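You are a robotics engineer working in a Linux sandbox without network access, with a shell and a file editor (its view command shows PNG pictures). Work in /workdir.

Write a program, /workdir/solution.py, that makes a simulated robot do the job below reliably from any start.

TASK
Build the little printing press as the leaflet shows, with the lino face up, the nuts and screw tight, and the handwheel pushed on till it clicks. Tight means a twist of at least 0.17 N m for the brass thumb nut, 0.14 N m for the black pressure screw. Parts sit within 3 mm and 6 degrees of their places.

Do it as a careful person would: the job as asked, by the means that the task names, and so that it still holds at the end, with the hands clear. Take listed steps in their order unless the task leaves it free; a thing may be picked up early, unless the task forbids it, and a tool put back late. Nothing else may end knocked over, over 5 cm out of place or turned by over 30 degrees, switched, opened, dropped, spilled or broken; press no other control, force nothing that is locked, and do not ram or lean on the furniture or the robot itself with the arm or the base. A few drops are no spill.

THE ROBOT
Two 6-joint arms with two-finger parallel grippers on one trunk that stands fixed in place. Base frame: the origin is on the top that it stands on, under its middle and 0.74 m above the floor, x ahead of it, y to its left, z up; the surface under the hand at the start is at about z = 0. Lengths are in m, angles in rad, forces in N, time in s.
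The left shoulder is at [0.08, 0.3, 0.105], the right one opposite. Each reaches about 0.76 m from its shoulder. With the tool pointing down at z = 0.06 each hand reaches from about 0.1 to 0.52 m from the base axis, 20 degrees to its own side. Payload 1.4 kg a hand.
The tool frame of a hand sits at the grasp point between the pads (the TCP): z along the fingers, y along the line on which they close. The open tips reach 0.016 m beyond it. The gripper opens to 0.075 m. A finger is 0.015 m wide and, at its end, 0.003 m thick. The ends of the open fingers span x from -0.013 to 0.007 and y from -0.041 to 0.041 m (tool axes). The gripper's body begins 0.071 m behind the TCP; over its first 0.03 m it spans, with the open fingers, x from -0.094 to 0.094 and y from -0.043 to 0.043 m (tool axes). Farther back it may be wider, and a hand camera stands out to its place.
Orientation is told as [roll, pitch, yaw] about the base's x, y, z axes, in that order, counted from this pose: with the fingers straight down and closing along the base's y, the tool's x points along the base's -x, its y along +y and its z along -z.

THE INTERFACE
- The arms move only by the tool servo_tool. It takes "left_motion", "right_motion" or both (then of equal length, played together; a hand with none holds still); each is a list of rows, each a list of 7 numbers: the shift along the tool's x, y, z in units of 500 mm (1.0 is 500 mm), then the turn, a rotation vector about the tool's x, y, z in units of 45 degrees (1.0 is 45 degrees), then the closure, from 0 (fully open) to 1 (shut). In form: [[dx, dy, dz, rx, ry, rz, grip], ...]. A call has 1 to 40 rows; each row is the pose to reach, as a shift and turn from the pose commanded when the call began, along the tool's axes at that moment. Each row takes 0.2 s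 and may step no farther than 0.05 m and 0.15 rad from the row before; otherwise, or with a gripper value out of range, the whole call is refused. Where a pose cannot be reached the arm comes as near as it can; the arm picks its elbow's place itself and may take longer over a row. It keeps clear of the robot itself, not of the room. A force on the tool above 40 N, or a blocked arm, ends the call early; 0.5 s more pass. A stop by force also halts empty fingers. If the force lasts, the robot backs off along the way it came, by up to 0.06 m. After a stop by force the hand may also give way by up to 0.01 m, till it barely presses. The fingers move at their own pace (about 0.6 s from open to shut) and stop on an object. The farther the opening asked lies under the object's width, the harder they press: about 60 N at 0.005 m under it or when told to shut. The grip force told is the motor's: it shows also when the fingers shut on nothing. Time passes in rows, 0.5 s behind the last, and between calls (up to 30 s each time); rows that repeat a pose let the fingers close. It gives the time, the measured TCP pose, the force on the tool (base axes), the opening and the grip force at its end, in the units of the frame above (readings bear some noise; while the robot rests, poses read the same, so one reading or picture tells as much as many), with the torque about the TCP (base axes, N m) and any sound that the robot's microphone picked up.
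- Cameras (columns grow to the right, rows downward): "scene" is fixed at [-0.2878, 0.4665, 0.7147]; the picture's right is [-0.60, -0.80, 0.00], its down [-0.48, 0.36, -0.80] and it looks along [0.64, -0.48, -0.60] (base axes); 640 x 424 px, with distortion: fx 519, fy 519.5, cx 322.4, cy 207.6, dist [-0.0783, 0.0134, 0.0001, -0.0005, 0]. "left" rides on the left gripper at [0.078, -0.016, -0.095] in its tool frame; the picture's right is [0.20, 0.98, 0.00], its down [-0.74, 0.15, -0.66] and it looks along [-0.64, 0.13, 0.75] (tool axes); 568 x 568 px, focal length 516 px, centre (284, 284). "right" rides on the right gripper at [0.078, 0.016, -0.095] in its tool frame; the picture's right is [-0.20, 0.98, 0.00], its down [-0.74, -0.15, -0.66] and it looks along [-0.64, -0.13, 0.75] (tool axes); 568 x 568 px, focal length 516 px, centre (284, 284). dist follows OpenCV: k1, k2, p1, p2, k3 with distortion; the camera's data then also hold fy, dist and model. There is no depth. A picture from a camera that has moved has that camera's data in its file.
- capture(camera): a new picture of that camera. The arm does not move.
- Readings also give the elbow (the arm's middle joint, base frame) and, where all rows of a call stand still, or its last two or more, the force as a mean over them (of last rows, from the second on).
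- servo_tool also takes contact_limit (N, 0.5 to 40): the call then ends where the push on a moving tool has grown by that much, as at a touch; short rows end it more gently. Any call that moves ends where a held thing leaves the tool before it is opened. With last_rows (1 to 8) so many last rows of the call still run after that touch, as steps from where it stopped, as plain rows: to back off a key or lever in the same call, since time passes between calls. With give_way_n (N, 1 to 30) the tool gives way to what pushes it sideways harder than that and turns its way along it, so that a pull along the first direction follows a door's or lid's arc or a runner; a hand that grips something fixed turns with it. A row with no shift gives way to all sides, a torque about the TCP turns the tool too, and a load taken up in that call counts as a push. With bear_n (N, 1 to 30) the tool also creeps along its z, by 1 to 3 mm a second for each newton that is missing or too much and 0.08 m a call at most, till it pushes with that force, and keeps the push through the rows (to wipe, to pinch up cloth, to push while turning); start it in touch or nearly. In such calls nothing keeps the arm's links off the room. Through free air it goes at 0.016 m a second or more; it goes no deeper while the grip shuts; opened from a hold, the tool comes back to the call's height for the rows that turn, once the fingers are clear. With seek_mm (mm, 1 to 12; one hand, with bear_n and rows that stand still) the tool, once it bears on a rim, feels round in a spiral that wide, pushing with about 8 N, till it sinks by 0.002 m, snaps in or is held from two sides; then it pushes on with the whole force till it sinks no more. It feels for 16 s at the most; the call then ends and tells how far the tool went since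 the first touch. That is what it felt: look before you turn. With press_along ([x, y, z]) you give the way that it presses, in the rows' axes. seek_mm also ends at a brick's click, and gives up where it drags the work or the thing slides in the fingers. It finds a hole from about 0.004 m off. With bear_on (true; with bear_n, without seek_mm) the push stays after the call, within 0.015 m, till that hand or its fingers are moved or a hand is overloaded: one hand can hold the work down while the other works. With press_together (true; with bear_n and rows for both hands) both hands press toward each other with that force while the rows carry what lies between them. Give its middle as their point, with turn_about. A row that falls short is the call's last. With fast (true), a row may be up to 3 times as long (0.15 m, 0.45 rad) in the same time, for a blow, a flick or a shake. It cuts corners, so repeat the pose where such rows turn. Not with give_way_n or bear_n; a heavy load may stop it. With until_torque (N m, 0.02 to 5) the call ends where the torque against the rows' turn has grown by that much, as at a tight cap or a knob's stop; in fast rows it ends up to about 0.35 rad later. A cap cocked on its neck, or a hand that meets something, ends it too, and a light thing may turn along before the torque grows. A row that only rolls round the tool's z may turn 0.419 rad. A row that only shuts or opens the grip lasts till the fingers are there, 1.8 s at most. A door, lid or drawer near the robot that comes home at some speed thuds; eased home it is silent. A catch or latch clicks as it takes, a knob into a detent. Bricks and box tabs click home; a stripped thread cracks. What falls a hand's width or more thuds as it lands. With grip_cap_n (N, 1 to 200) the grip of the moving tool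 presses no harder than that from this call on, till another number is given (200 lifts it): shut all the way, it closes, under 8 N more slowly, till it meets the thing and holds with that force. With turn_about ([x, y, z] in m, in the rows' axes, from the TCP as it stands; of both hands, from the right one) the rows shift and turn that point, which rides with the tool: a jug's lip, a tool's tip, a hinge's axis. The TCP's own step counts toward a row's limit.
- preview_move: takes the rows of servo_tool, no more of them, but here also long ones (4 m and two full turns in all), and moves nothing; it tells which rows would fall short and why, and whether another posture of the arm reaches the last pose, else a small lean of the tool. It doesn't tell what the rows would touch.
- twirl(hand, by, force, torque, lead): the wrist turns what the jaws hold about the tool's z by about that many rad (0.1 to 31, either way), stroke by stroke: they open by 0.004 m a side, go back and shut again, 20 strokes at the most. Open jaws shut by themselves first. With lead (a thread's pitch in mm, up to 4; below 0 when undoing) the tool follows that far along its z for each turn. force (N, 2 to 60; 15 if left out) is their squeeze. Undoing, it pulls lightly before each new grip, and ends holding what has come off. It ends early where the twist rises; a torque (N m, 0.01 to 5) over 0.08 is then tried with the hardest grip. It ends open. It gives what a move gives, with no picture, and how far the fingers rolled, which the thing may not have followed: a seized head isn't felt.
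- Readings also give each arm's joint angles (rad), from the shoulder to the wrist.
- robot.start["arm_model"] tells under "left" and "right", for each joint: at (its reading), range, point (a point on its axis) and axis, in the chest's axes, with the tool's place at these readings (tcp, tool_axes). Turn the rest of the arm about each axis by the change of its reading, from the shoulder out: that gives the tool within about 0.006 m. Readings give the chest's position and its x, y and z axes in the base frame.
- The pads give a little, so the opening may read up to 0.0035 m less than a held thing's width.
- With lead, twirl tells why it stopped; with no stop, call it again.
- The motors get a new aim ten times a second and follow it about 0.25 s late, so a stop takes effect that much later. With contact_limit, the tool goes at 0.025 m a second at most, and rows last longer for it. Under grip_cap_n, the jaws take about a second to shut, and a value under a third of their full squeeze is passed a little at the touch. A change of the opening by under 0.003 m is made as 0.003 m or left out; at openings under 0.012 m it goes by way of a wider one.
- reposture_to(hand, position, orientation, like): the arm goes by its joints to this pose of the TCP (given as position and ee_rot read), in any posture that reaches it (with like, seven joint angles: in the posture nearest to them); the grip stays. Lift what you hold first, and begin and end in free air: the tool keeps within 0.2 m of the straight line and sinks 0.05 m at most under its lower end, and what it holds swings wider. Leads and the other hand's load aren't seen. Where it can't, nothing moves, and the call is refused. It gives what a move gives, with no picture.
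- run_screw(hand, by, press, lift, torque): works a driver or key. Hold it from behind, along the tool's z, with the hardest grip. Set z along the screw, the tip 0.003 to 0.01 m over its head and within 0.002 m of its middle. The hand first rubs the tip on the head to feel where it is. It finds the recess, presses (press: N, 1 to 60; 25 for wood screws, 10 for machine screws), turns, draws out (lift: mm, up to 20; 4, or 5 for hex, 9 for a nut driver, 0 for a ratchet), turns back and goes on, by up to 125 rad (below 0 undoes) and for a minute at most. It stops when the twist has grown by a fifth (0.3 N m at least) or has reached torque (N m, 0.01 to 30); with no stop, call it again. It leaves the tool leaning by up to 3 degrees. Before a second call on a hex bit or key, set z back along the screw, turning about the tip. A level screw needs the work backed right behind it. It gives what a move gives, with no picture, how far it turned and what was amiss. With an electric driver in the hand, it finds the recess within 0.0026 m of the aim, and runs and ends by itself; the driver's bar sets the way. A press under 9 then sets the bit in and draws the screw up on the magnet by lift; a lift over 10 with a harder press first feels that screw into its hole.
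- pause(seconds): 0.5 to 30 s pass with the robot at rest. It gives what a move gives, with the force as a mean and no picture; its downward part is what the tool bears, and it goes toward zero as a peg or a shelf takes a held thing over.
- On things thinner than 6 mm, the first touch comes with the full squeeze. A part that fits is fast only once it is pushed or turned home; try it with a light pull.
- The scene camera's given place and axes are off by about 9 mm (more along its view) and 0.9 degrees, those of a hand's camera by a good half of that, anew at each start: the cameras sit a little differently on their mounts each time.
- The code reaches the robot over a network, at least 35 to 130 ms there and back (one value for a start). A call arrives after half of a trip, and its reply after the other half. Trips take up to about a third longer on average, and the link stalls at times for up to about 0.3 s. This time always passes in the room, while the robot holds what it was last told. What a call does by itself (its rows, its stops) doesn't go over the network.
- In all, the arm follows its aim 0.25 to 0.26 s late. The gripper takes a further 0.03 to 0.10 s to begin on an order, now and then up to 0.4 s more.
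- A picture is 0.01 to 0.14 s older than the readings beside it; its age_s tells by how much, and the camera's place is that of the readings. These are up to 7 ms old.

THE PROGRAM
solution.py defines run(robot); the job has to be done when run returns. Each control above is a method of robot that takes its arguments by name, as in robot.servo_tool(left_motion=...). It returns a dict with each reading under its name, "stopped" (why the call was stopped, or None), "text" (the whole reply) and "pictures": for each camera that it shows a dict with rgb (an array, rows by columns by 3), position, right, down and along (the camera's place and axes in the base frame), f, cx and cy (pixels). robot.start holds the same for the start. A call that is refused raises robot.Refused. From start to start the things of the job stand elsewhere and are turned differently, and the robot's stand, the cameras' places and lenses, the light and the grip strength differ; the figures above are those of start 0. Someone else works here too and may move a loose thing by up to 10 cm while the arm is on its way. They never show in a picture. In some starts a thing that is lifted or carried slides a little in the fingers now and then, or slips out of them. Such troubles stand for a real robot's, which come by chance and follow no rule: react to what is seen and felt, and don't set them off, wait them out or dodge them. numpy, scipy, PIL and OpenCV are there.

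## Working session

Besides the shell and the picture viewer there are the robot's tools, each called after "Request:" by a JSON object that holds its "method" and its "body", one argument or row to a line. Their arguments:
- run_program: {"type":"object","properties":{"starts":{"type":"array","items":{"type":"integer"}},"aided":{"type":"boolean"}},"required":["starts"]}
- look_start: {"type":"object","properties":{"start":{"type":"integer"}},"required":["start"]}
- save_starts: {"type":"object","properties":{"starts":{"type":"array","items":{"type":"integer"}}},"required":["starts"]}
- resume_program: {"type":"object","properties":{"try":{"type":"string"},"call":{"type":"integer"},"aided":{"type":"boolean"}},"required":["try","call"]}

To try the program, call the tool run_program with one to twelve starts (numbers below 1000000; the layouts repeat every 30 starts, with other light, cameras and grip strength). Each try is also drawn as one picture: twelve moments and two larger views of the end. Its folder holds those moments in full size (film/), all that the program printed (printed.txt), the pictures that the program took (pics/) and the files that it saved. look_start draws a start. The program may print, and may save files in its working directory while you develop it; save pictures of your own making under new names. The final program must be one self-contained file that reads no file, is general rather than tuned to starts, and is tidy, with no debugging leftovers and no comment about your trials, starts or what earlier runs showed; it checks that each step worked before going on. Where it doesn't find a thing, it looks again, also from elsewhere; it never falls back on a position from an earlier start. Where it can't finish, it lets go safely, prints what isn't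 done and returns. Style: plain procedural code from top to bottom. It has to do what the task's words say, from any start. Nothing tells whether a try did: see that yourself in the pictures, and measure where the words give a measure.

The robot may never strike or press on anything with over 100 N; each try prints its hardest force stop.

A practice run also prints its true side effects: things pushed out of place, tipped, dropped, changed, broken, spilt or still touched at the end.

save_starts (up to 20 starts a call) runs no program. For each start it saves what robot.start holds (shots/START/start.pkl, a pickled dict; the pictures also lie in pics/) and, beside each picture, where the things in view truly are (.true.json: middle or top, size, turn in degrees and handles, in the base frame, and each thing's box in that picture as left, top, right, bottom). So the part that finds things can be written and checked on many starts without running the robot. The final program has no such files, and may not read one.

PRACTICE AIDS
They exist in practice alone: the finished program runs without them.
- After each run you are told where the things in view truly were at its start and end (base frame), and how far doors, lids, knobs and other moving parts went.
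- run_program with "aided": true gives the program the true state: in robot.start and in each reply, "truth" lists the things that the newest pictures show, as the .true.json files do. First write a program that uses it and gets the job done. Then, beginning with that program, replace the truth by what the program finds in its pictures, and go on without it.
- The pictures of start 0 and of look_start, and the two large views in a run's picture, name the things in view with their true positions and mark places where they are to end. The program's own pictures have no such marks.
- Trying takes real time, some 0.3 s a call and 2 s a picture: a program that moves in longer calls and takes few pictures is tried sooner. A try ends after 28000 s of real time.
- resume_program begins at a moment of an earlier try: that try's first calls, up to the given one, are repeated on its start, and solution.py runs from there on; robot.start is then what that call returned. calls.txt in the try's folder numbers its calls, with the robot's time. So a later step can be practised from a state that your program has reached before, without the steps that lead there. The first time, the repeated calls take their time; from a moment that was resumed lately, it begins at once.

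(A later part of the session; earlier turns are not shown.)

```bash
cd /workdir; cat src/d_arms.py src/e_motion.py
```

```text
# ---------------------------------------------------------------- the arms' kinematics
# Joints: base, shoulder, elbow, wrist pitch, wrist yaw, roll. All of this works on stacks of poses, too.

JOINTS = [0, 1, 3, 4, 5, 6]
SHOULDER, UPPER_ARM, FOREARM, WRIST = 0.02 * X, 0.264 * Z, 0.245 * X + 0.06 * Z, -0.074 * Z
TOOL_DOWN = np.diag([-1.0, 1, -1, 1])
FLANGE = moved((-0.044, 0, -0.1663)) @ TOOL_DOWN
ARM_BALLS = [(0, (0, 0, -75), 55), (0, (12, 0, -10), 52), (1, (0, 0, 60), 42), (1, (0, 0, 110), 36), (1, (0, 0, 160), 36),
             (1, (0, 0, 210), 42), (2, (0, 0, 5), 55), (2, (40, 0, 55), 48), (2, (95, 0, 60), 35), (2, (145, 0, 60), 33),
             (2, (195, 0, 60), 35), (3, (0, 0, -5), 48), (3, (68, 0, -74), 44)]
HAND_BALLS = [((-44, 0, -160), 47), ((-48, 0, -115), 42), ((-70, 26, -70), 40), ((-70, -26, -70), 40), ((-14, 26, -66), 42),
              ((-14, -26, -66), 42), ((-10, 36, -18), 24), ((-10, -36, -18), 24), ((-8, 0, -14), 30), ((0, 38, 8), 10),
              ((0, -38, 8), 10), ((35, 0, -110), 18), ((87, 0, -105), 22)]
RADII = np.array([ball[-1] for ball in ARM_BALLS + HAND_BALLS]) * MM
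FOOT = np.array([[9, 83, 37, 27], [9, -83, 37, 27]]) * MM
POLE = np.array([[40, 0, 15, 48], [35, 0, 55, 38]] + [[40 - 0.33 * z, 0, z, 26] for z in range(90, 600, 35)]) * MM


def spin(axis, angles):
    """A stack of turns about coordinate axis 0, 1 or 2."""
    poses = np.zeros(np.shape(angles) + (4, 4)) + np.eye(4)
    i, j = (axis + 1) % 3, (axis + 2) % 3
    poses[..., i, i] = poses[..., j, j] = np.cos(angles)
    poses[..., j, i] = np.sin(angles)
    poses[..., i, j] = -poses[..., j, i]
    return poses


def links(arm, joints):
    """The poses of turret, upper arm, forearm, wrist and tool."""
    q = np.moveaxis(joints, -1, 0)
    turret = moved(arm.base) @ spin(2, q[0])
    upper = turret @ moved(SHOULDER) @ spin(1, q[1])
    fore = upper @ moved(UPPER_ARM) @ spin(1, q[2] - PI / 2)
    wrist = fore @ moved(FOREARM) @ spin(1, q[3] - PI / 2)
    return turret, upper, fore, wrist, wrist @ moved(WRIST) @ spin(0, PI / 2 - q[4]) @ spin(2, -q[5]) @ FLANGE


def solve(arm, tools):
    """The joints that give these tool poses; not a number where the arm is too short."""
    hand = tools @ invert(FLANGE)
    out = hand[..., :3, 3] - arm.base
    base = np.arctan2(out[..., 1], out[..., 0])
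    hand = spin(2, -base) @ hand
    pitch = np.arctan2(hand[..., 0, 2], hand[..., 2, 2])
    far = length(out[..., :2]) - SHOULDER[0] - WRIST[2] * np.sin(pitch)
    high = out[..., 2] - WRIST[2] * np.cos(pitch)
    upper, fore = UPPER_ARM[2], length(FOREARM)
    cosine = (far ** 2 + high ** 2 - upper ** 2 - fore ** 2) / (2 * upper * fore)
    bend = np.arccos(np.where(np.abs(cosine) < 1, cosine, np.nan))
    shoulder = np.arctan2(far, high) - np.arctan2(fore * np.sin(bend), upper + fore * np.cos(bend))
    elbow = bend + np.arctan2(FOREARM[2], FOREARM[0])
    return np.stack([base, shoulder, elbow, pitch + PI - shoulder - elbow, PI / 2 + np.arcsin(hand[..., 1, 2].clip(-1, 1)),
                     np.arctan2(-hand[..., 1, 0], hand[..., 1, 1])], axis=-1)


def joint_errors(errors, joints):
    """How far the joints truly stand from their readings: an offset each, and sag under the arm's weight."""
    q = np.moveaxis(joints, -1, 0)
    hand = 0.15 * np.sin(q[1] + q[2] + q[3])
    fore = hand + 0.25 * np.sin(q[1] + q[2] - 0.24)
    levers = np.stack([0 * hand, fore + 0.26 * np.sin(q[1]), fore, hand, 0.1 * np.cos(q[4]), 0 * hand], axis=-1)
    return errors[:6] + errors[6:12] * levers


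def modelled_camera(arm, joints, errors):
    return links(arm, joints + joint_errors(errors, joints))[-1] @ arm.lens @ untwist(errors[12:])


def camera_at(arm, joints):
    """Where the hand's camera truly is at these joint readings. The offset is what the last picture added to the model."""
    return arm.offset @ modelled_camera(arm, joints, arm.errors)


def tool_at(arm, joints):
    """Where the fingers truly are at these joint readings."""
    return camera_at(arm, joints) @ invert(arm.eye)


def joints_for(arm, tools):
    """The joint readings that truly bring the fingers to these poses."""
    true = solve(arm, invert(arm.offset) @ tools @ arm.eye @ invert(arm.lens @ untwist(arm.errors[12:])))
    return true - joint_errors(arm.errors, true - joint_errors(arm.errors, true))


def balls(arm, joints):
    """The middles of the balls that stand for the arm and its hand."""
    poses = links(arm, joints + joint_errors(arm.errors, joints))
    hand = [(4, np.add(at, -0.2 * arm.side * max(at[0], 0) * Y), radius) for at, radius in HAND_BALLS]
    return np.stack([poses[link][..., :3, :3] @ np.multiply(at, MM) + poses[link][..., :3, 3]
                     for link, at, _ in ARM_BALLS + hand], axis=-2)


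def ball_gap(middles, radii, others, other_radii):
    return (length(middles[..., None, :] - others[..., None, :, :]) - radii[:, None] - other_radii).min((-1, -2))


def body_gap(arm, joints, middles):
    """The clearance of an arm's balls from the robot, the table, the base's axis, and postures in which it was held up."""
    outer = len(ARM_BALLS) - 1
    own = ball_gap(middles[..., outer:, :], RADII[outer:], middles[..., :6, :], RADII[:6])
    foot = ball_gap(middles[..., outer:, :], RADII[outer:], arm.base * (X + Y) + FOOT[:, :3], FOOT[:, 3])
    pole = ball_gap(middles[..., 4:, :], RADII[4:], POLE[:, :3], POLE[:, 3]) + 0.005
    neighbour = ball_gap(middles[..., outer - 1:, :], RADII[outer - 1:], arm.neighbour, RADII[:7]) - 0.022
    table = (middles[..., 6:outer + 2, 2] - RADII[6:outer + 2]).min(-1)
    bars = 0.15 * length((joints[..., None, :] - arm.bars) * [1, 1, 1, 0.5, 0.5, 0.3]).min(-1, initial=9) - 0.01
    axis = np.sum((middles[..., outer + 1, :] - arm.base) * spin(2, joints[..., 0])[..., :3, 0], axis=-1) - 0.04
    return np.min([own, foot, pole, neighbour, table, bars, axis], axis=0)


def joint_room(arm, joints):
    return np.minimum(joints - arm.limits[:, 0], arm.limits[:, 1] - joints)


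def strain(arm, joints, spare=0.03):
    """A cost for postures: it grows near the joints' ends, the body and the other shoulder, and is infinite beyond them."""
    cost, fine = np.full(joints.shape[:-1], np.inf), (joint_room(arm, joints) > spare).all(-1)
    joints = joints[fine]
    middles = balls(arm, joints)
    clearance, apart = body_gap(arm, joints, middles), length(middles[:, 11:14, :2] - arm.neighbour[0, :2]).min(1)
    cost[fine] = np.where(clearance > 0, 4 * np.exp(-clearance.clip(0) / 0.008) + 3 * np.exp((0.13 - apart) / 0.04)
                          + np.exp(-joint_room(arm, joints) / 0.1).sum(-1) + 0.3 * (joints[:, 4] - PI / 2) ** 2, np.inf)
    return cost


def read_pose(reading, name):
    roll, pitch, yaw = reading[name + "_ee_rot"]
    return rigid(yaw * Z, reading[name + "_position"]) @ rigid(pitch * Y) @ rigid(roll * X) @ TOOL_DOWN


def camera_pose(shot):
    return from_axes(shot["right"], shot["down"], shot["along"], shot["position"])


def make_arm(start, name):
    model = start["arm_model"][name]
    limits = np.array(model["range"])[JOINTS]
    limits[0] = np.sort(limits[0] * model["axis"][0][2])
    limits[2, 0], limits[4] = 0.5, (0.4, PI - 0.4)
    side = 1 if name == "left" else -1
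    arm = Record(name=name, side=side, limits=limits, errors=np.zeros(18), sightings=[], droop=np.zeros(6), closure=0,
                 held=None, white=None, offset=np.eye(4), bars=np.zeros((0, 6)),
                 base=np.add(start["chest position"], [*model["point"][0][:2], model["point"][1][2]]),
                 lens=invert(read_pose(start, name)) @ camera_pose(start["pictures"][name]))
    arm.eye = arm.lens
    arm.rest = solve(arm, moved((0.24, 0.41 * side, 0.2)) @ rigid(0.55 * side * Z) @ rigid(-0.3 * Y) @ TOOL_DOWN)
    arm.neighbour = balls(arm, arm.rest)[:7] * (1 - 2 * Y)
    return arm


# ---------------------------------------------------------------- commanding the arms
# A joint trails its command by its friction (the play) and by its load (the droop).

world = Record(clicked=False)
PLAY = np.array([5, 8, 10, 9, 7, 7]) * 0.001
STIFFNESS = np.array([80, 80, 80, 10, 10, 4])
FULL_OPENING = 0.075


def other(arm):
    return world.arms[arm is world.arms[0]]


def take(reading):
    for arm in world.arms:
        arm.joints = solve(arm, read_pose(reading, arm.name))
        arm.opening = reading[arm.name + "_gripper_width"]
        if arm.held:
            arm.held.pose = tool_at(arm, arm.joints) @ invert(arm.held.grasp)
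    world.reading = reading
    world.clicked |= any(word in reading["text"].partition("heard:")[2] for word in ("click", "snap"))


def check_hold(arm):
    part = arm.held
    if part and arm.opening < part.width * MM * 0.75 - 2 * MM:
        arm.held = None
        forget(part)
        set_fingers(arm, FULL_OPENING / 3)
        raise Trouble("the %s slipped out of the fingers" % part.kind.name)


def send(arm, aims, **options):
    """Plays commanded postures as rows, and tells whether all of them were followed."""
    aims = [aim for start, end in zip([arm.aim, *aims], aims) for aim in spaced(arm, start, end, 0.047, 0.145)]
    for first in range(0, len(aims), 24):
        batch = np.array(aims[first:first + 24])
        steps = [twist(pose) for pose in invert(links(arm, arm.aim)[-1]) @ links(arm, batch)[-1]]
        rows = [[*(step[:3] / 0.5).tolist(), *(step[3:] / (PI / 4)).tolist(), float(arm.closure)] for step in steps]
        try:
            take(world.robot.servo_tool(**{arm.name + "_motion": rows}, **options))
        except world.robot.Refused as refusal:
            raise Trouble("a move was refused: %s" % refusal)
        short = world.reading["stopped"] or "out of reach" in world.reading["text"]
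        if "would meet" in world.reading["text"]:
            arm.bars = np.vstack([arm.bars, arm.joints])
        arm.aim, arm.droop = (arm.joints, np.zeros(6)) if short else (batch[-1], arm.droop)
        check_hold(arm)
        if short:
            return False
    return True


def spaced(arm, start, end, shift, turn):
    """Postures from after start to end, so that the tool steps no farther than shift and turn."""
    tools = links(arm, np.linspace(start, end, 11))[-1]
    steps = np.array([twist(invert(a) @ b) for a, b in zip(tools, tools[1:])])
    count = int(10 * max(length(steps[:, :3]).max() / shift, length(steps[:, 3:]).max() / turn)) + 1
    return list(np.linspace(start, end, count + 1)[1:])


def line_to(arm, tool, shift=0.01, turn=0.06):
    """Postures along the straight line from the fingers to a pose."""
    here = tool_at(arm, arm.joints)
    step = twist(invert(here) @ tool)
    count = int(max(length(step[:3]) / shift, length(step[3:]) / turn)) + 1
    return postures_for(arm, [here @ untwist(step * (k + 1) / count) for k in range(count)])


def postures_for(arm, tools):
    postures = joints_for(arm, np.array(tools))
    if not np.isfinite(postures).all():
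        raise Trouble("the %s arm is too short" % arm.name)
    return postures.clip(arm.limits[:, 0] + 0.025, arm.limits[:, 1] - 0.025)


def follow(arm, postures, **options):
    """Goes through postures, with each joint's command ahead by its play."""
    aims = postures + arm.droop + PLAY * np.tanh(np.diff(np.vstack([arm.joints, postures]), axis=0) / 0.002)
    return send(arm, aims, **options)


def lead_for(arm, point, force):
    """How far the joints' commands have to lead for the hand to push on one of its points with a force."""
    places = apply_all(tool_at(arm, arm.joints + 1e-4 * np.eye(7)[:, :6]), point[None])[:, 0]
    return (places[:6] - places[6]) / 1e-4 @ force / STIFFNESS


def learn_droop(arm, posture, gain):
    """What is too much for a droop tells that the command stands elsewhere than believed, as it may after a stop."""
    droop = arm.droop + gain * (posture - arm.joints)
    arm.droop = droop.clip(-0.03, 0.03)
    arm.aim = arm.aim + arm.droop - droop


def glide(arm, tool, free=True, lead=0):
    """Goes straight to a pose with a fading tremble that frees the joints from their friction, and then takes up a lead.

    Free air tells the droop. Gives the shift from that pose to where the fingers end."""
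    postures = line_to(arm, tool, 0.01 if free else 0.003)
    ways = PLAY * np.array(list(itertools.product((1, -1), repeat=6)))
    tips = links(arm, postures[-1] + np.vstack([ways, np.zeros(6)]))[-1][:, :3, 3]
    sizes = np.concatenate([np.full(len(postures), 2.6), np.geomspace(3.2, 0.9, 14), [0]])
    tremble = (sizes * (-1) ** np.arange(len(sizes)))[:, None] * ways[length(tips[:-1] - tips[-1]).argmin()]
    aims = np.vstack([postures, postures[-1] + lead * ramp(np.arange(15), 1, 9)[:, None]]) + arm.droop + tremble
    if send(arm, aims) and free:
        learn_droop(arm, postures[-1], 0.9 if len(postures) > 1 else 0.5)
    return tool_at(arm, arm.joints)[:3, 3] - tool[:3, 3]


def advance(arm, tool):
    """Goes straight on to a pose in short strides, till something is in the way. Gives how far short it ends."""
    way = unit(tool[:3, 3] - tool_at(arm, arm.joints)[:3, 3])
    postures = line_to(arm, tool, 0.006)
    for stride in np.array_split(postures, (len(postures) + 3) // 4):
        follow(arm, stride)
        if (tool_at(arm, stride[-1]) - tool_at(arm, arm.joints))[:3, 3] @ way > 5 * MM:
            break
    return (tool - tool_at(arm, arm.joints))[:3, 3] @ way


def relax(arm):
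    """Stops pushing, and stays."""
    send(arm, spaced(arm, arm.aim, arm.joints + arm.droop, 0.02, 0.1))


def set_fingers(arm, opening, squeeze=200):
    arm.closure = np.clip(1 - opening / FULL_OPENING, 0, 1)
    send(arm, [arm.aim] * (3 if squeeze == 200 else 5), grip_cap_n=squeeze)


# ---------------------------------------------------------------- finding a free way

def without(things, others):
    return [thing for thing in things if not any(thing is other for other in others)]


def obstacles(apart):
    return without(world.fixtures + world.parts, [apart])


def hand_of(arm):
    return hand_shape(arm.side, 5 * round(arm.opening / 0.005))


def clearance(arm, joints, far=0.05):
    """For a stack of postures: how far arm, hand and load keep from everything else, and their lowest points."""
    middles = balls(arm, joints)
    tools = tool_at(arm, joints)
    others = np.vstack([balls(other(arm), other(arm).joints), POLE[:, :3], middles[0, :1]])
    sizes = np.concatenate([RADII, POLE[:, 3], RADII[:1]])
    room = np.minimum(body_gap(arm, joints, middles) + 0.01, ball_gap(middles, RADII, others[:len(RADII)], RADII) - 0.008)
    points = apply_all(tools, hand_of(arm).cloud)
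    if arm.held:
        load = apply_all(tools @ invert(arm.held.grasp), arm.held.shape.cloud)
        room = np.minimum(room, ball_gap(load, np.zeros(load.shape[1]), others, sizes))
        points = np.hstack([points, load])
    lowest = points[..., 2].min(1)
    radii = np.concatenate([RADII[6:len(ARM_BALLS)], np.zeros(points.shape[1])])
    points = np.hstack([middles[:, 6:len(ARM_BALLS)], points])
    for thing in obstacles(arm.held):
        local = apply(invert(thing.pose), points)
        outside = np.maximum(thing.shape.low - local, local - thing.shape.high).max(-1) - radii
        near = outside < far
        if near.any():
            outside[near] = depth(thing.shape, local[near]) - np.broadcast_to(radii, near.shape)[near]
            room = np.minimum(room, outside.min(1))
    return np.minimum(room, far), lowest


def route(arm, goal):
    """Postures that lead to the goal, clear of everything and high over the table; none if there is no way."""
    ends = np.array([arm.joints, goal])
    room, low = clearance(arm, ends)
    places = tool_at(arm, ends)
    if room[1] < -0.005:
        return []

    def free(joints):
        away = length(tool_at(arm, joints)[:, None, :3, 3] - places[:, :3, 3])
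        clear, lowest = clearance(arm, joints)
        return ((clear > np.minimum(world.margin, (room - 0.002 + 0.15 * away).min(1)))
                & (lowest > np.minimum(0.07 + world.margin, (low - 0.002 + 0.4 * away).min(1))))

    nodes = [ends - lift * np.eye(6)[1] for lift in (0.1, 0.2, 0.35, 0.5, 0.7)]
    for step in (0.03, 0.06, 0.1):
        nodes += [joints_for(arm, places @ moved(-step * Z)), joints_for(arm, moved(step * Z) @ places)]
    shares = world.chance.uniform(size=(150, 1))
    nodes.append(ends[0] + shares * (ends[1] - ends[0]) + world.chance.normal((0, -0.4, 0, 0, 0, 0), 0.35, (150, 6)))
    nodes = np.vstack(nodes)
    nodes = nodes[np.isfinite(nodes).all(1)].clip(arm.limits[:, 0] + 0.04, arm.limits[:, 1] - 0.04)
    nodes = np.vstack([ends, nodes[free(nodes)]])
    costs = length((nodes[:, None] - nodes) * [1, 1, 1, 0.7, 0.7, 0.4]) + 0.1
    checked = set()
    for _ in range(400):
        before = dijkstra(costs, indices=1, return_predecessors=True)[1]
        if before[0] < 0:
            break
        path = [0]
        while path[-1] != 1:
            path.append(before[path[-1]])
        for leg in zip(path, path[1:]):
            if leg not in checked and not free(np.array(spaced(arm, *nodes[list(leg)], 0.012, 0.06))).all():
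                costs[leg] = costs[leg[::-1]] = np.inf
                break
            checked.add(leg)
        else:
            return nodes[path[1:]]
    return []


def travel(arm, goal):
    """Goes to a posture. Where the hand is hemmed in it rises, where it is held up it backs off, and it tries another way."""
    for _ in range(3):
        postures, arm.offset = [arm.joints], np.eye(4)
        for posture in route(arm, goal):
            postures += spaced(arm, postures[-1], posture, 0.035, 0.11)
        if len(postures) > 1 and follow(arm, np.array(postures[1:])):
            return learn_droop(arm, goal, 0.5)
        back = postures[:length(postures - arm.joints).argmin()][:-4:-1]
        if back:
            follow(arm, np.array(spaced(arm, arm.joints, back[0], 0.035, 0.11) + back[1:]))
        else:
            withdraw(arm, 0.05)
    raise Trouble("the %s arm finds no free way" % arm.name)


def park(arm):
    """Draws an arm with an empty hand back to its own side."""
    if np.abs(arm.joints - arm.rest).max() > 0.1 and not arm.held:
        travel(arm, arm.rest)
```

```bash
cd /workdir; cat src/f_looking.py src/g_finding.py
```

```text
# ---------------------------------------------------------------- looking with the hand cameras

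ORIGIN = Record(pose=HERE)
BOARD_TOP = 0.006
ERROR_SPREAD = np.array([0.04] * 6 + [0.06] * 6 + [0.003, 0.003, 0.006] + [0.008] * 3)


def make_thing(shape, pose, kind=None):
    return Record(shape=shape, pose=pose, kind=kind, swell=-MM, state="loose" if kind and kind.grips else "fixed")


def middle_of(thing):
    return apply(thing.pose, thing.shape.centre)


def scenery():
    return world.fixtures[:2] + world.parts


def anchor(thing, spread, pose=None):
    """A belief that a thing's middle is about where it is now, or at this pose. spread is in the base's axes."""
    pose = thing.pose if pose is None else pose
    place = moved(apply(pose, thing.shape.centre))
    return tie(ORIGIN, place, thing, invert(pose) @ place, spread)


def add_screens(view, arm, joints):
    """Tells a view where the robot is in its way."""
    partner = other(arm)
    view.screens = [(fingers_shape(round(arm.opening / MM)), invert(arm.eye), 0.7 * MM),
                    (hand_of(partner), invert(view.pose) @ tool_at(partner, partner.joints), 2 * MM)]
    middles = np.vstack([balls(each, at)[:len(ARM_BALLS)] for each, at in ((arm, joints), (partner, partner.joints))])
    view.balls = np.vstack([np.c_[middles, np.tile(RADII[:len(ARM_BALLS)], 2)], POLE])
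    return view


def foreseen(arm, joints):
    """The view, without its picture, that an arm would have in a posture."""
    view = Record(pose=camera_at(arm, joints), f=arm.sample.f, size=arm.sample.size, centre=arm.sample.centre)
    return add_screens(view, arm, joints)


def snap(arm):
    """Takes a picture. Its white is the colour of the grey board."""
    shot = world.robot.capture(camera=arm.name)["pictures"][arm.name]
    view = add_screens(make_view(shot, camera_at(arm, arm.joints)), arm, arm.joints)
    view.arm, view.joints = arm, arm.joints
    if world.fixtures:
        board = world.fixtures[1]
        points = box(np.arange(-160, 125, 10), np.arange(-370, 375, 10), [1.5]) * MM
        points = points[in_sight(view, board, points, screens_of(view, scenery()))]
        if len(points) > 25:
            arm.white = np.median(look_up(view.rgb, project(view, apply(invert(view.pose) @ board.pose, points))), axis=(0, 1))
    view.white = view.white if arm.white is None else arm.white
    return view


def viewpoints(arm, targets, near, far, count=8000):
    """Random postures, none of them reaching backward, whose camera has a target above the fingers. Gives joints, camera poses and costs."""
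    ways = unit(world.chance.normal(size=(count, 3)))
    ways[:, 2] = -np.abs(ways[:, 2])
    right = unit(np.cross(ways, world.chance.normal(size=(count, 3))))
    cameras = np.tile(HERE, (count, 1, 1))
    cameras[:, :3] = np.stack([right, np.cross(ways, right), ways, targets - ways * world.chance.uniform(near, far, (count, 1))], 2)
    cameras = cameras[(cameras[:, 2, 3] > 0.04) & (ways[:, 2] < -0.1)] @ rigid(-0.24 * X)
    joints = joints_for(arm, cameras @ invert(arm.eye))
    costs = np.where(np.abs(joints[:, 0]) < 1.45, strain(arm, joints, 0.06) + 0.15 * length(joints - arm.joints), np.inf)
    return tuple(values[np.isfinite(costs)] for values in (joints, cameras, costs))


def go_to_best(arm, joints, costs, judge):
    """Goes to the cheapest posture that has room, with what judge adds to its cost. Tells whether there is one."""
    ranked = []
    for k in np.argsort(costs)[:min(400, np.isfinite(costs).sum())]:
        room, lowest = clearance(arm, joints[k:k + 1])
        if room[0] > 1.2 * world.margin and lowest[0] > 0.03 + world.margin:
            ranked.append((costs[k] + judge(joints[k]), k))
            if len(ranked) == 30:
                break
    return any(manages(travel, arm, joints[k]) for _, k in sorted(ranked)[:4])


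def share_in_sight(view, thing):
    whole = outline(thing.shape, apply(invert(thing.pose), view.pose[:3, 3]))[::3, :3]
    return in_sight(view, thing, whole, screens_of(view, scenery())).mean()


def look_at(arm, thing, near, far, dislike):
    """A picture of a thing, if there is a place to take it from. dislike rates postures by their joints and the ways to the camera."""
    for count, beyond in ((8000, 0), (40000, 0.08)):
        joints, cameras, costs = viewpoints(arm, middle_of(thing), near, far + beyond, count)
        ways = cameras[:, :3, 3] - middle_of(thing)
        costs += dislike(joints, unit(ways)) + 5 * length(ways)
        if go_to_best(arm, joints, costs, lambda posture: 5 * (1 - share_in_sight(foreseen(arm, posture), thing))):
            return snap(arm)
    return None


def shaken(shape, poses, count, spread):
    """Each pose, and count more that stray from it by about spread."""
    strays = world.chance.normal(size=(count, 6)) * spread * np.repeat([MM, PI / 180], 3)
    return np.array([moved(stray[:3]) @ turned_about(apply(pose, shape.centre), stray[3:]) @ pose
                     for pose in poses for stray in np.vstack([np.zeros(6), strays])])


def best_fit(view, thing, poses, spread, reach=22):
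    """Leaves a thing at the pose near these that fits a picture best. Gives its score and its share in sight."""
    fits = []
    starts = slide(view, thing.shape, shaken(thing.shape, poses, 12, np.minimum(spread, 5) * 0.7), reach, 1)
    for thing.pose in [pose for _, pose in starts[:3]] + [poses[0]]:
        belief = anchor(thing, spread)
        widest = np.clip(thing.shape.radius / length(middle_of(thing) - view.pose[:3, 3]) * 15, 2.5, 6)
        for _ in range(4):
            before = thing.pose
            adjust([thing], [(view, thing)], [belief], scenery(), np.geomspace(widest, 1, 8))
            if length(apply(thing.pose, thing.shape.corners) - apply(before, thing.shape.corners)).max() < 2 * MM:
                break
        score, share = fit_score(view, thing, scenery())
        fits.append((score + 0.3 * tint_score(view, thing, scenery()), score, share, thing.pose))
        if fits[-1][0] > 1.17:
            break
    _, score, share, thing.pose = max(fits, key=lambda fit: fit[0])
    return score, share


# ---------------------------------------------------------------- calibration

def find_fingers(arm, views):
    """Finds where the camera sits on the hand, from the outline of the open fingers."""
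    shape = fingers_shape(round(FULL_OPENING / MM))
    keep = (shape.edges[:, 2] > -0.038) & (np.abs(shape.edges[:, 5]) + (shape.edges[:, 2] > 0.0155) > 0.3)
    fingers = make_thing(with_edges(shape, keep), invert(arm.lens))
    belief = tie(ORIGIN, fingers.pose @ arm.lens, fingers, arm.lens, (4, 4, 6, 0.35, 0.35, 0.35))
    views = [Record(**{**vars(view), "pose": HERE, "screens": [], "balls": POLE[:0]}) for view in views]
    points, _, normals = edge_pixels(views[0], fingers.pose, seen_edges(views[0], fingers, []))
    shifts = box(np.arange(-12, 12.1, 0.75), np.arange(-12, 12.1, 0.75), np.arange(-15, 15.1, 1.5)) * MM
    pixels, scores = project(views[0], points + shifts[:, None]), 0
    for view in views[:3]:
        slopes = np.dstack(np.gradient(cv2.GaussianBlur(view.image.mean(2), (0, 0), 1.7))[::-1])
        scores += np.abs(np.sum(look_up(slopes, pixels) * normals, axis=2)).clip(0, 3).mean(1)
    fingers.pose = moved(shifts[scores.argmax()]) @ fingers.pose
    adjust([fingers], [(view, fingers) for view in views], [belief], [], (4, 3, 2, 2, 1.5, 1, 1, 1))
    arm.eye = invert(fingers.pose)


def fit_arms():
    """Fits both arms' errors to all sightings of the frame, and the frame's place, too, till parts are placed by it."""
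    def misses(values):
        frame = world.frame.pose @ untwist(values[36:])
        rows = [values[:36] / np.tile(ERROR_SPREAD, 2), frame[2, :2] / 0.002, [(frame[2, 3] - BOARD_TOP) / 0.002]]
        rows.append(values[36:] * 1e5 * bool(world.parts))
        for arm, errors in zip(world.arms, (values[:18], values[18:36])):
            if arm.sightings:
                joints, frames, weights = map(np.array, zip(*arm.sightings))
                off = frames @ invert(frame) @ modelled_camera(arm, joints, errors)
                off = np.c_[off[:, :3, 3], (off[:, (2, 0, 1), (1, 2, 0)] - off[:, (1, 2, 0), (2, 0, 1)]) / 2]
                rows.append(np.einsum("nij,nj->ni", weights, off).ravel())
        return np.concatenate(rows)

    start = np.concatenate([arm.errors for arm in world.arms] + [np.zeros(6)])
    values = least_squares(misses, start, loss="soft_l1", f_scale=2, x_scale=0.01, max_nfev=15).x
    world.arms[0].errors, world.arms[1].errors = values[:18], values[18:36]
    for thing in world.fixtures:
        thing.pose = thing.pose @ untwist(values[36:])


def note_sighting(view):
    """Uses a view that stands rightly to the frame to calibrate the arm."""
    loose = tie(ORIGIN, view.pose, view, HERE, (20, 20, 20, 5, 5, 5))
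    pose, covariance = view.pose, adjust([view], [(view, world.frame)], [loose], scenery(), (1,))
    covariance, view.pose = 9 * covariance + np.diag([MM] * 3 + [0.004] * 3) ** 2, pose
    view.arm.sightings.append((view.joints, invert(view.pose) @ world.frame.pose, invert(np.linalg.cholesky(covariance))))
    fit_arms()


def sight_frame(view):
    """Finds the frame near its known place in a picture, and calibrates with it."""
    frame, known = world.frame, world.frame.pose
    poses = shaken(frame.shape, [known], 40, np.repeat([10, 4], 3) / np.sqrt(1 + len(view.arm.sightings)))
    score, share = best_fit(view, frame, [pose for _, pose in slide(view, frame.shape, poses, 80)[:4]], (30, 30, 30, 6, 6, 6))
    found, frame.pose = frame.pose, known
    if score > 0.73 and share > 0.4:
        view.pose = known @ invert(found) @ view.pose
        note_sighting(view)


def find_frame():
    """Looks over the table between the arms till the frame shows."""
    kind = make_kind("frame", frame_shape(), "green", [Z], [])
    for attempt in range(10):
        arm = world.arms[attempt % 2]
        park(other(arm))
        target = np.array([0.35, 0, 0.05]) + world.chance.normal(0, (0.03, 0.1, 0)) * (attempt > 1)
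        joints, cameras, costs = viewpoints(arm, target, 0.36, 0.44)
        costs += 10 * length(cameras[:, :3, 3] - (0.2, 0.2 * arm.side, 0.36))
        go_to_best(arm, joints, costs, lambda posture: 0)
        view = snap(arm)
        found = search(view, kind, BOARD_TOP, lambda place: length(place - target) < 0.35)
        world.frame = make_thing(kind.shape, HERE, kind)
        if found and best_fit(view, world.frame, [pose for _, pose in found[:8]], (30, 30, 30, 8, 8, 8))[0] > 0.73:
            pose = world.frame.pose if world.frame.pose[0, 0] > 0 else world.frame.pose @ rigid(PI * Z)
            world.fixtures = [world.frame, make_thing(board_shape(), pose), make_thing(surroundings_shape(), pose)]
            world.frame.pose = pose
            return note_sighting(view)
    raise Trouble("the press frame was not found")


def calibrate(arm):
    """Looks at the frame from postures that differ as much as they can."""
    park(other(arm))
    views = [arm.sample]

    def sameness(joints, ways):
        earlier = np.array([sighting[0] for sighting in arm.sightings] + [arm.joints])
        return 2 * np.exp(-length(joints[:, None] - earlier).min(1)) + 10 * np.maximum(0.4 - ways[:, 2], 0)

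    for _ in range(20):
        view = look_at(arm, world.frame, 0.33 if len(arm.sightings) < 3 else 0.25, 0.4, sameness)
        if view:
            views.append(view)
            sight_frame(view)
        if len(arm.sightings) >= 7:
            return find_fingers(arm, views)
    raise Trouble("the %s camera does not make out the frame" % arm.name)

# ---------------------------------------------------------------- finding the parts

CELLS = box(np.arange(0, 600, 20), np.arange(-620, 621, 20), [20]) * MM


def promise(places):
    """How likely a part lies at these places: most of all on the board, and between it and the robot."""
    board, surroundings = world.fixtures[1:]
    local = apply(invert(board.pose), places)
    beyond = np.maximum(np.abs(local[:, :2] - (-0.07, 0)) - (0.24, 0.41), 0)
    taken = (depth(surroundings.shape, local) < 0) | (np.abs(local[:, :2]) < (0.08, 0.05)).all(1)
    for base in [POLE[0]] + [arm.base for arm in world.arms]:
        taken |= length(places[:, :2] - base[:2]) < 0.06
    return np.exp(-length(beyond) / 0.02) * ~taken


def cells_in_sight(view):
    """The table's cells that a view shows well, with the room round them."""
    near = (length(CELLS - view.pose[:3, 3]) < 0.45) & (unit(view.pose[:3, 3] - CELLS)[:, 2] > 0.5)
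    near[near] = in_sight(view, ORIGIN, CELLS[near], screens_of(view, [world.frame]))
    return cv2.erode(near.reshape(30, -1).astype(np.uint8), np.ones((3, 3))).ravel() > 0


def survey_view():
    """A picture of as much as possible of the table that still needs a look."""
    choices = []
    for arm in world.arms:
        targets = CELLS[world.chance.choice(len(CELLS), 4000, p=world.unseen / world.unseen.sum())]
        joints, cameras, costs = viewpoints(arm, targets, 0.27, 0.36, len(targets))
        pixels = project(arm.sample, apply_all(invert(cameras), CELLS))
        ways = cameras[:, None, :3, 3] - CELLS
        shown = (np.abs(pixels - (284, 130)) < (240, 100)).all(2) & (length(ways) < 0.43) & (unit(ways)[..., 2] > 0.55)
        choices.append((arm, joints, costs, shown @ world.unseen * (1 + 0.5 * (arm is world.looker))))
    arm, joints, costs, worth = max(choices, key=lambda choice: choice[3].max(initial=0))
    world.looker, weights = arm, world.unseen * 15 / worth.max()
    park(other(arm))
    ranks = (costs - worth * 15 / worth.max()).argsort().argsort()
    go_to_best(arm, joints, ranks * 0.002, lambda posture: -weights @ cells_in_sight(foreseen(arm, posture)))
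    view = snap(arm)
    world.unseen *= np.where(cells_in_sight(view), 0.1, 1)
    world.unseen *= 1 - 0.3 * np.exp(-(length(np.cross(unit(CELLS - view.pose[:3, 3]), view.pose[:3, 2])) / 0.4) ** 2)
    return view


def map_ground():
    """Notes the highest and the lowest level that a loose part can rest on, all over the table."""
    world.ground = widened(height_map(world.fixtures[:2] + [part for part in world.parts if part.state == "fitted"]), 5)
    world.floor = -widened(-height_map(world.fixtures[1:2]), 5)


def credit(view, part, score, share):
    """How much a sighting of a loose part is worth: nothing where it cannot be one."""
    points = apply(part.pose, part.shape.hull_points)
    tint = tint_score(view, part, scenery())
    frame, _, surroundings = world.fixtures
    if score < 0.68 or share < 0.55 or tint < 0.35 or points[:, 2].min() < -0.012 or gap(frame.shape, frame.pose, part.shape, part.pose) < -0.003:
        return 0
    if depth(surroundings.shape, apply(invert(surroundings.pose), middle_of(part)[None]))[0] < -0.003:
        return 0
    floating = max(0, headroom(world.ground, points) - 0.005, -headroom(world.floor, points) - 0.003)
    misses = sum(kind is part.kind and length(place - middle_of(part)) < 0.015 for kind, place in world.mistakes)
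    return max(0, score + 0.3 * tint + 0.15 * share + 0.06 * np.log2(part.shape.radius / 0.02) - 20 * floating - 0.05 * misses)


def missing(kind, parts):
    return sum(step.name == kind.name for step in STEPS) - sum(part.kind is kind for part in parts)


def note_part(part):
    """Lists a newly seen part, unless something better is known in its place or enough of its kind are."""
    rivals = [rival for rival in world.parts if rival.state != "held" and (
        length(middle_of(rival) - middle_of(part)) < 0.015 or gap(rival.shape, rival.pose, part.shape, part.pose) < -0.004)]
    if not missing(part.kind, without(world.parts, rivals)):
        rivals += loose_parts(part.kind)[-1:] or [world.frame]
    if all(rival.state == "loose" and rival.credit < part.credit for rival in rivals):
        world.parts = without(world.parts, rivals) + [part]


def spot_parts(view, leniency=0):
    """Searches a picture for parts. With leniency, the missing kinds are sought leaning, too, and on weaker signs."""
    eye = view.pose[:3, 3]
    for kind in world.kinds.values():
        slack, tried = leniency * (missing(kind, world.parts) > 0), []
        found = search(view, kind, BOARD_TOP + 0.003, lambda place: length(place - eye) < 0.5 and abs(place[1]) < 0.65)
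        found = [(apply(pose, kind.shape.centre), pose) for score, pose in found if score > (0.5 if slack else 0.58)]
        for place, guess in found:
            if len(tried) < 4 and all(length(place - earlier) > 0.03 for earlier in tried):
                tried.append(place)
                part = make_thing(kind.shape, HERE, kind)
                known, world.parts = world.parts, [rival for rival in world.parts if rival.state != "loose"]
                fit = best_fit(view, part, [pose for near, pose in found if length(near - place) < 0.02][:3], (20, 20, 5, 8, 8, 20))
                part.credit = credit(view, part, *fit)
                if slack and part.credit < 1.1 and all(length(middle_of(rival) - place) > 0.02 for rival in known):
                    part.pose = guess
                    examine(view, part)
                world.parts = known
                if part.credit > 1.1 - slack:
                    note_part(part)


def loose_parts(kind):
    return sorted((part for part in world.parts if part.kind is kind and part.state == "loose"), key=lambda part: -part.credit)


def survey():
    """Looks over the table till it is covered and every part is known, so that none is in the way unseen."""
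    leniency = 0
    for _ in range(24):
        if world.unseen.sum() < 0.1 * promise(CELLS).sum():
            if len(world.parts) == len(STEPS):
                return
            world.unseen, leniency = world.unseen + 0.01 * promise(CELLS), 0.01
        spot_parts(survey_view(), leniency)


def forget(part):
    """Takes a part off the list, and asks for a new look round the place where it was."""
    world.parts, part.state = without(world.parts, [part]), "lost"
    near = np.exp(-(length(CELLS[:, :2] - middle_of(part)[:2]) / 0.12) ** 4)
    world.unseen = np.maximum(world.unseen, 3 * near * (promise(CELLS) > 0))


def doubt(part):
    """Forgets a part, and trusts later sightings in its place less."""
    world.mistakes.append((part.kind, middle_of(part)))
    forget(part)


def examine(view, part):
    """Fits a loose part anew on a close picture, whichever way up it lies. Tells whether it is there."""
    kind, guess = part.kind, part.pose
    height = apply(guess, kind.shape.corners)[:, 2].min()
    rests = [moved((*middle_of(part)[:2], height)) @ rest_poses(kind, [up]) for up in kind.ups]
    fits = []
    for groups in ([guess[None]] + rests, [shaken(kind.shape, poses, 12, np.array([0, 0, 0, 15, 15, 4])) for poses in rests]):
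        for poses in groups:
            starts = [pose for _, pose in slide(view, kind.shape, poses, 60)[:3]] if len(poses) > 1 or kind.round else [guess]
            worth = credit(view, part, *best_fit(view, part, starts, (20, 20, 5, 10, 10, 20)))
            lean = angle_between(np.array(kind.ups)[:, None], (part.pose @ kind.twins)[:, 2, :3]).min()
            fits.append((worth + (0.1 * np.log(1 + len(seen_edges(view, part, []))) - 0.2 * lean) * (worth > 0), worth, part.pose))
        _, part.credit, pose = max(fits, key=lambda fit: fit[0])
        if part.credit > 1.3:
            break
    part.pose = pose if part.credit else guess
    return part.credit > 0


def face_wheel(view, wheel):
    """Turns the handwheel's pose round unless its brass cap is on the right face. Tells whether a face shows."""
    way = unit(apply(invert(wheel.pose), view.pose[:3, 3]) - wheel.shape.centre)
    hub = lathe([(1.5, 0), (3, 0)], Y, -14 * Y * (way[1] < 0), sides=8) * MM
    if abs(way[1]) < 0.35 or not in_sight(view, wheel, hub, screens_of(view, scenery())).all():
        return False
    red, green, _ = np.median(look_up(view.rgb, project(view, apply(invert(view.pose) @ wheel.pose, hub)))[:, 0], axis=0) / view.white
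    if (green > 0.45 * red) != (way[1] < 0):
        wheel.pose = wheel.pose @ turned_about(wheel.shape.centre, PI * Z)
    return True


def face_roller(view, roller):
    """Turns the steel roller's pose round unless the long end of its shaft is on the right side. Tells whether that end shows."""
    end = with_edges(roller.shape, roller.shape.edges[:, 1] < -0.052)
    poses = roller.pose, roller.pose @ rigid(PI * Z)
    scores = [fit_score(view, make_thing(end, pose), without(scenery(), [roller]))[0] for pose in poses]
    if scores[1] > scores[0]:
        best_fit(view, roller, poses[1:], (20, 20, 5, 10, 10, 20))
    return max(scores) > max(0.5, min(scores) + 0.2)


def inspect(part):
    """Takes close looks at a loose part from different sides, till one is clear or two agree."""
    place, tried, poses = middle_of(part), [np.zeros(3)], []
    face = {"handwheel": face_wheel, "steel roller": face_roller}.get(part.kind.name)
    arms = sorted(world.arms, key=lambda arm: abs(length(place - arm.base) - 0.3))

    def dislike(joints, ways):
        edge_on = (np.abs(ways @ part.pose[:3, 1]) < 0.5) & (face is face_wheel)
        return 8 * (ways[:, 2] - 0.8) ** 2 + 2 * (ways @ np.array(tried).T).max(1) + 5 * edge_on

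    for arm in (arms[0], arms[0], arms[1], arms[0]):
        park(other(arm))
        view = look_at(arm, part, 0.16 + part.shape.radius, 0.22 + part.shape.radius, dislike)
        if not view:
            continue
        tried.append(unit(view.pose[:3, 3] - place))
        if examine(view, part) and (not face or face(view, part)):
            if part.credit > 1.23 or any(stray(part, pose) < 6 * MM for pose in poses):
                return True
            poses.append(part.pose)
        if len(tried) > 2 and not poses:
            break
    return False


def find(kind):
    """A loose part of this kind, seen from close by. The longer it takes, the wider and the more lenient the search."""
    for attempt in range(20):
        candidates = loose_parts(kind)
        if not candidates:
            world.unseen = world.unseen + 0.01 * promise(CELLS) ** (4 / (4 + attempt))
            spot_parts(survey_view(), 0.01 + 0.005 * attempt)
        elif inspect(candidates[0]):
            return candidates[0]
        else:
            doubt(candidates[0])
    world.mistakes = []
    raise Trouble("no %s was found" % kind.name)
```

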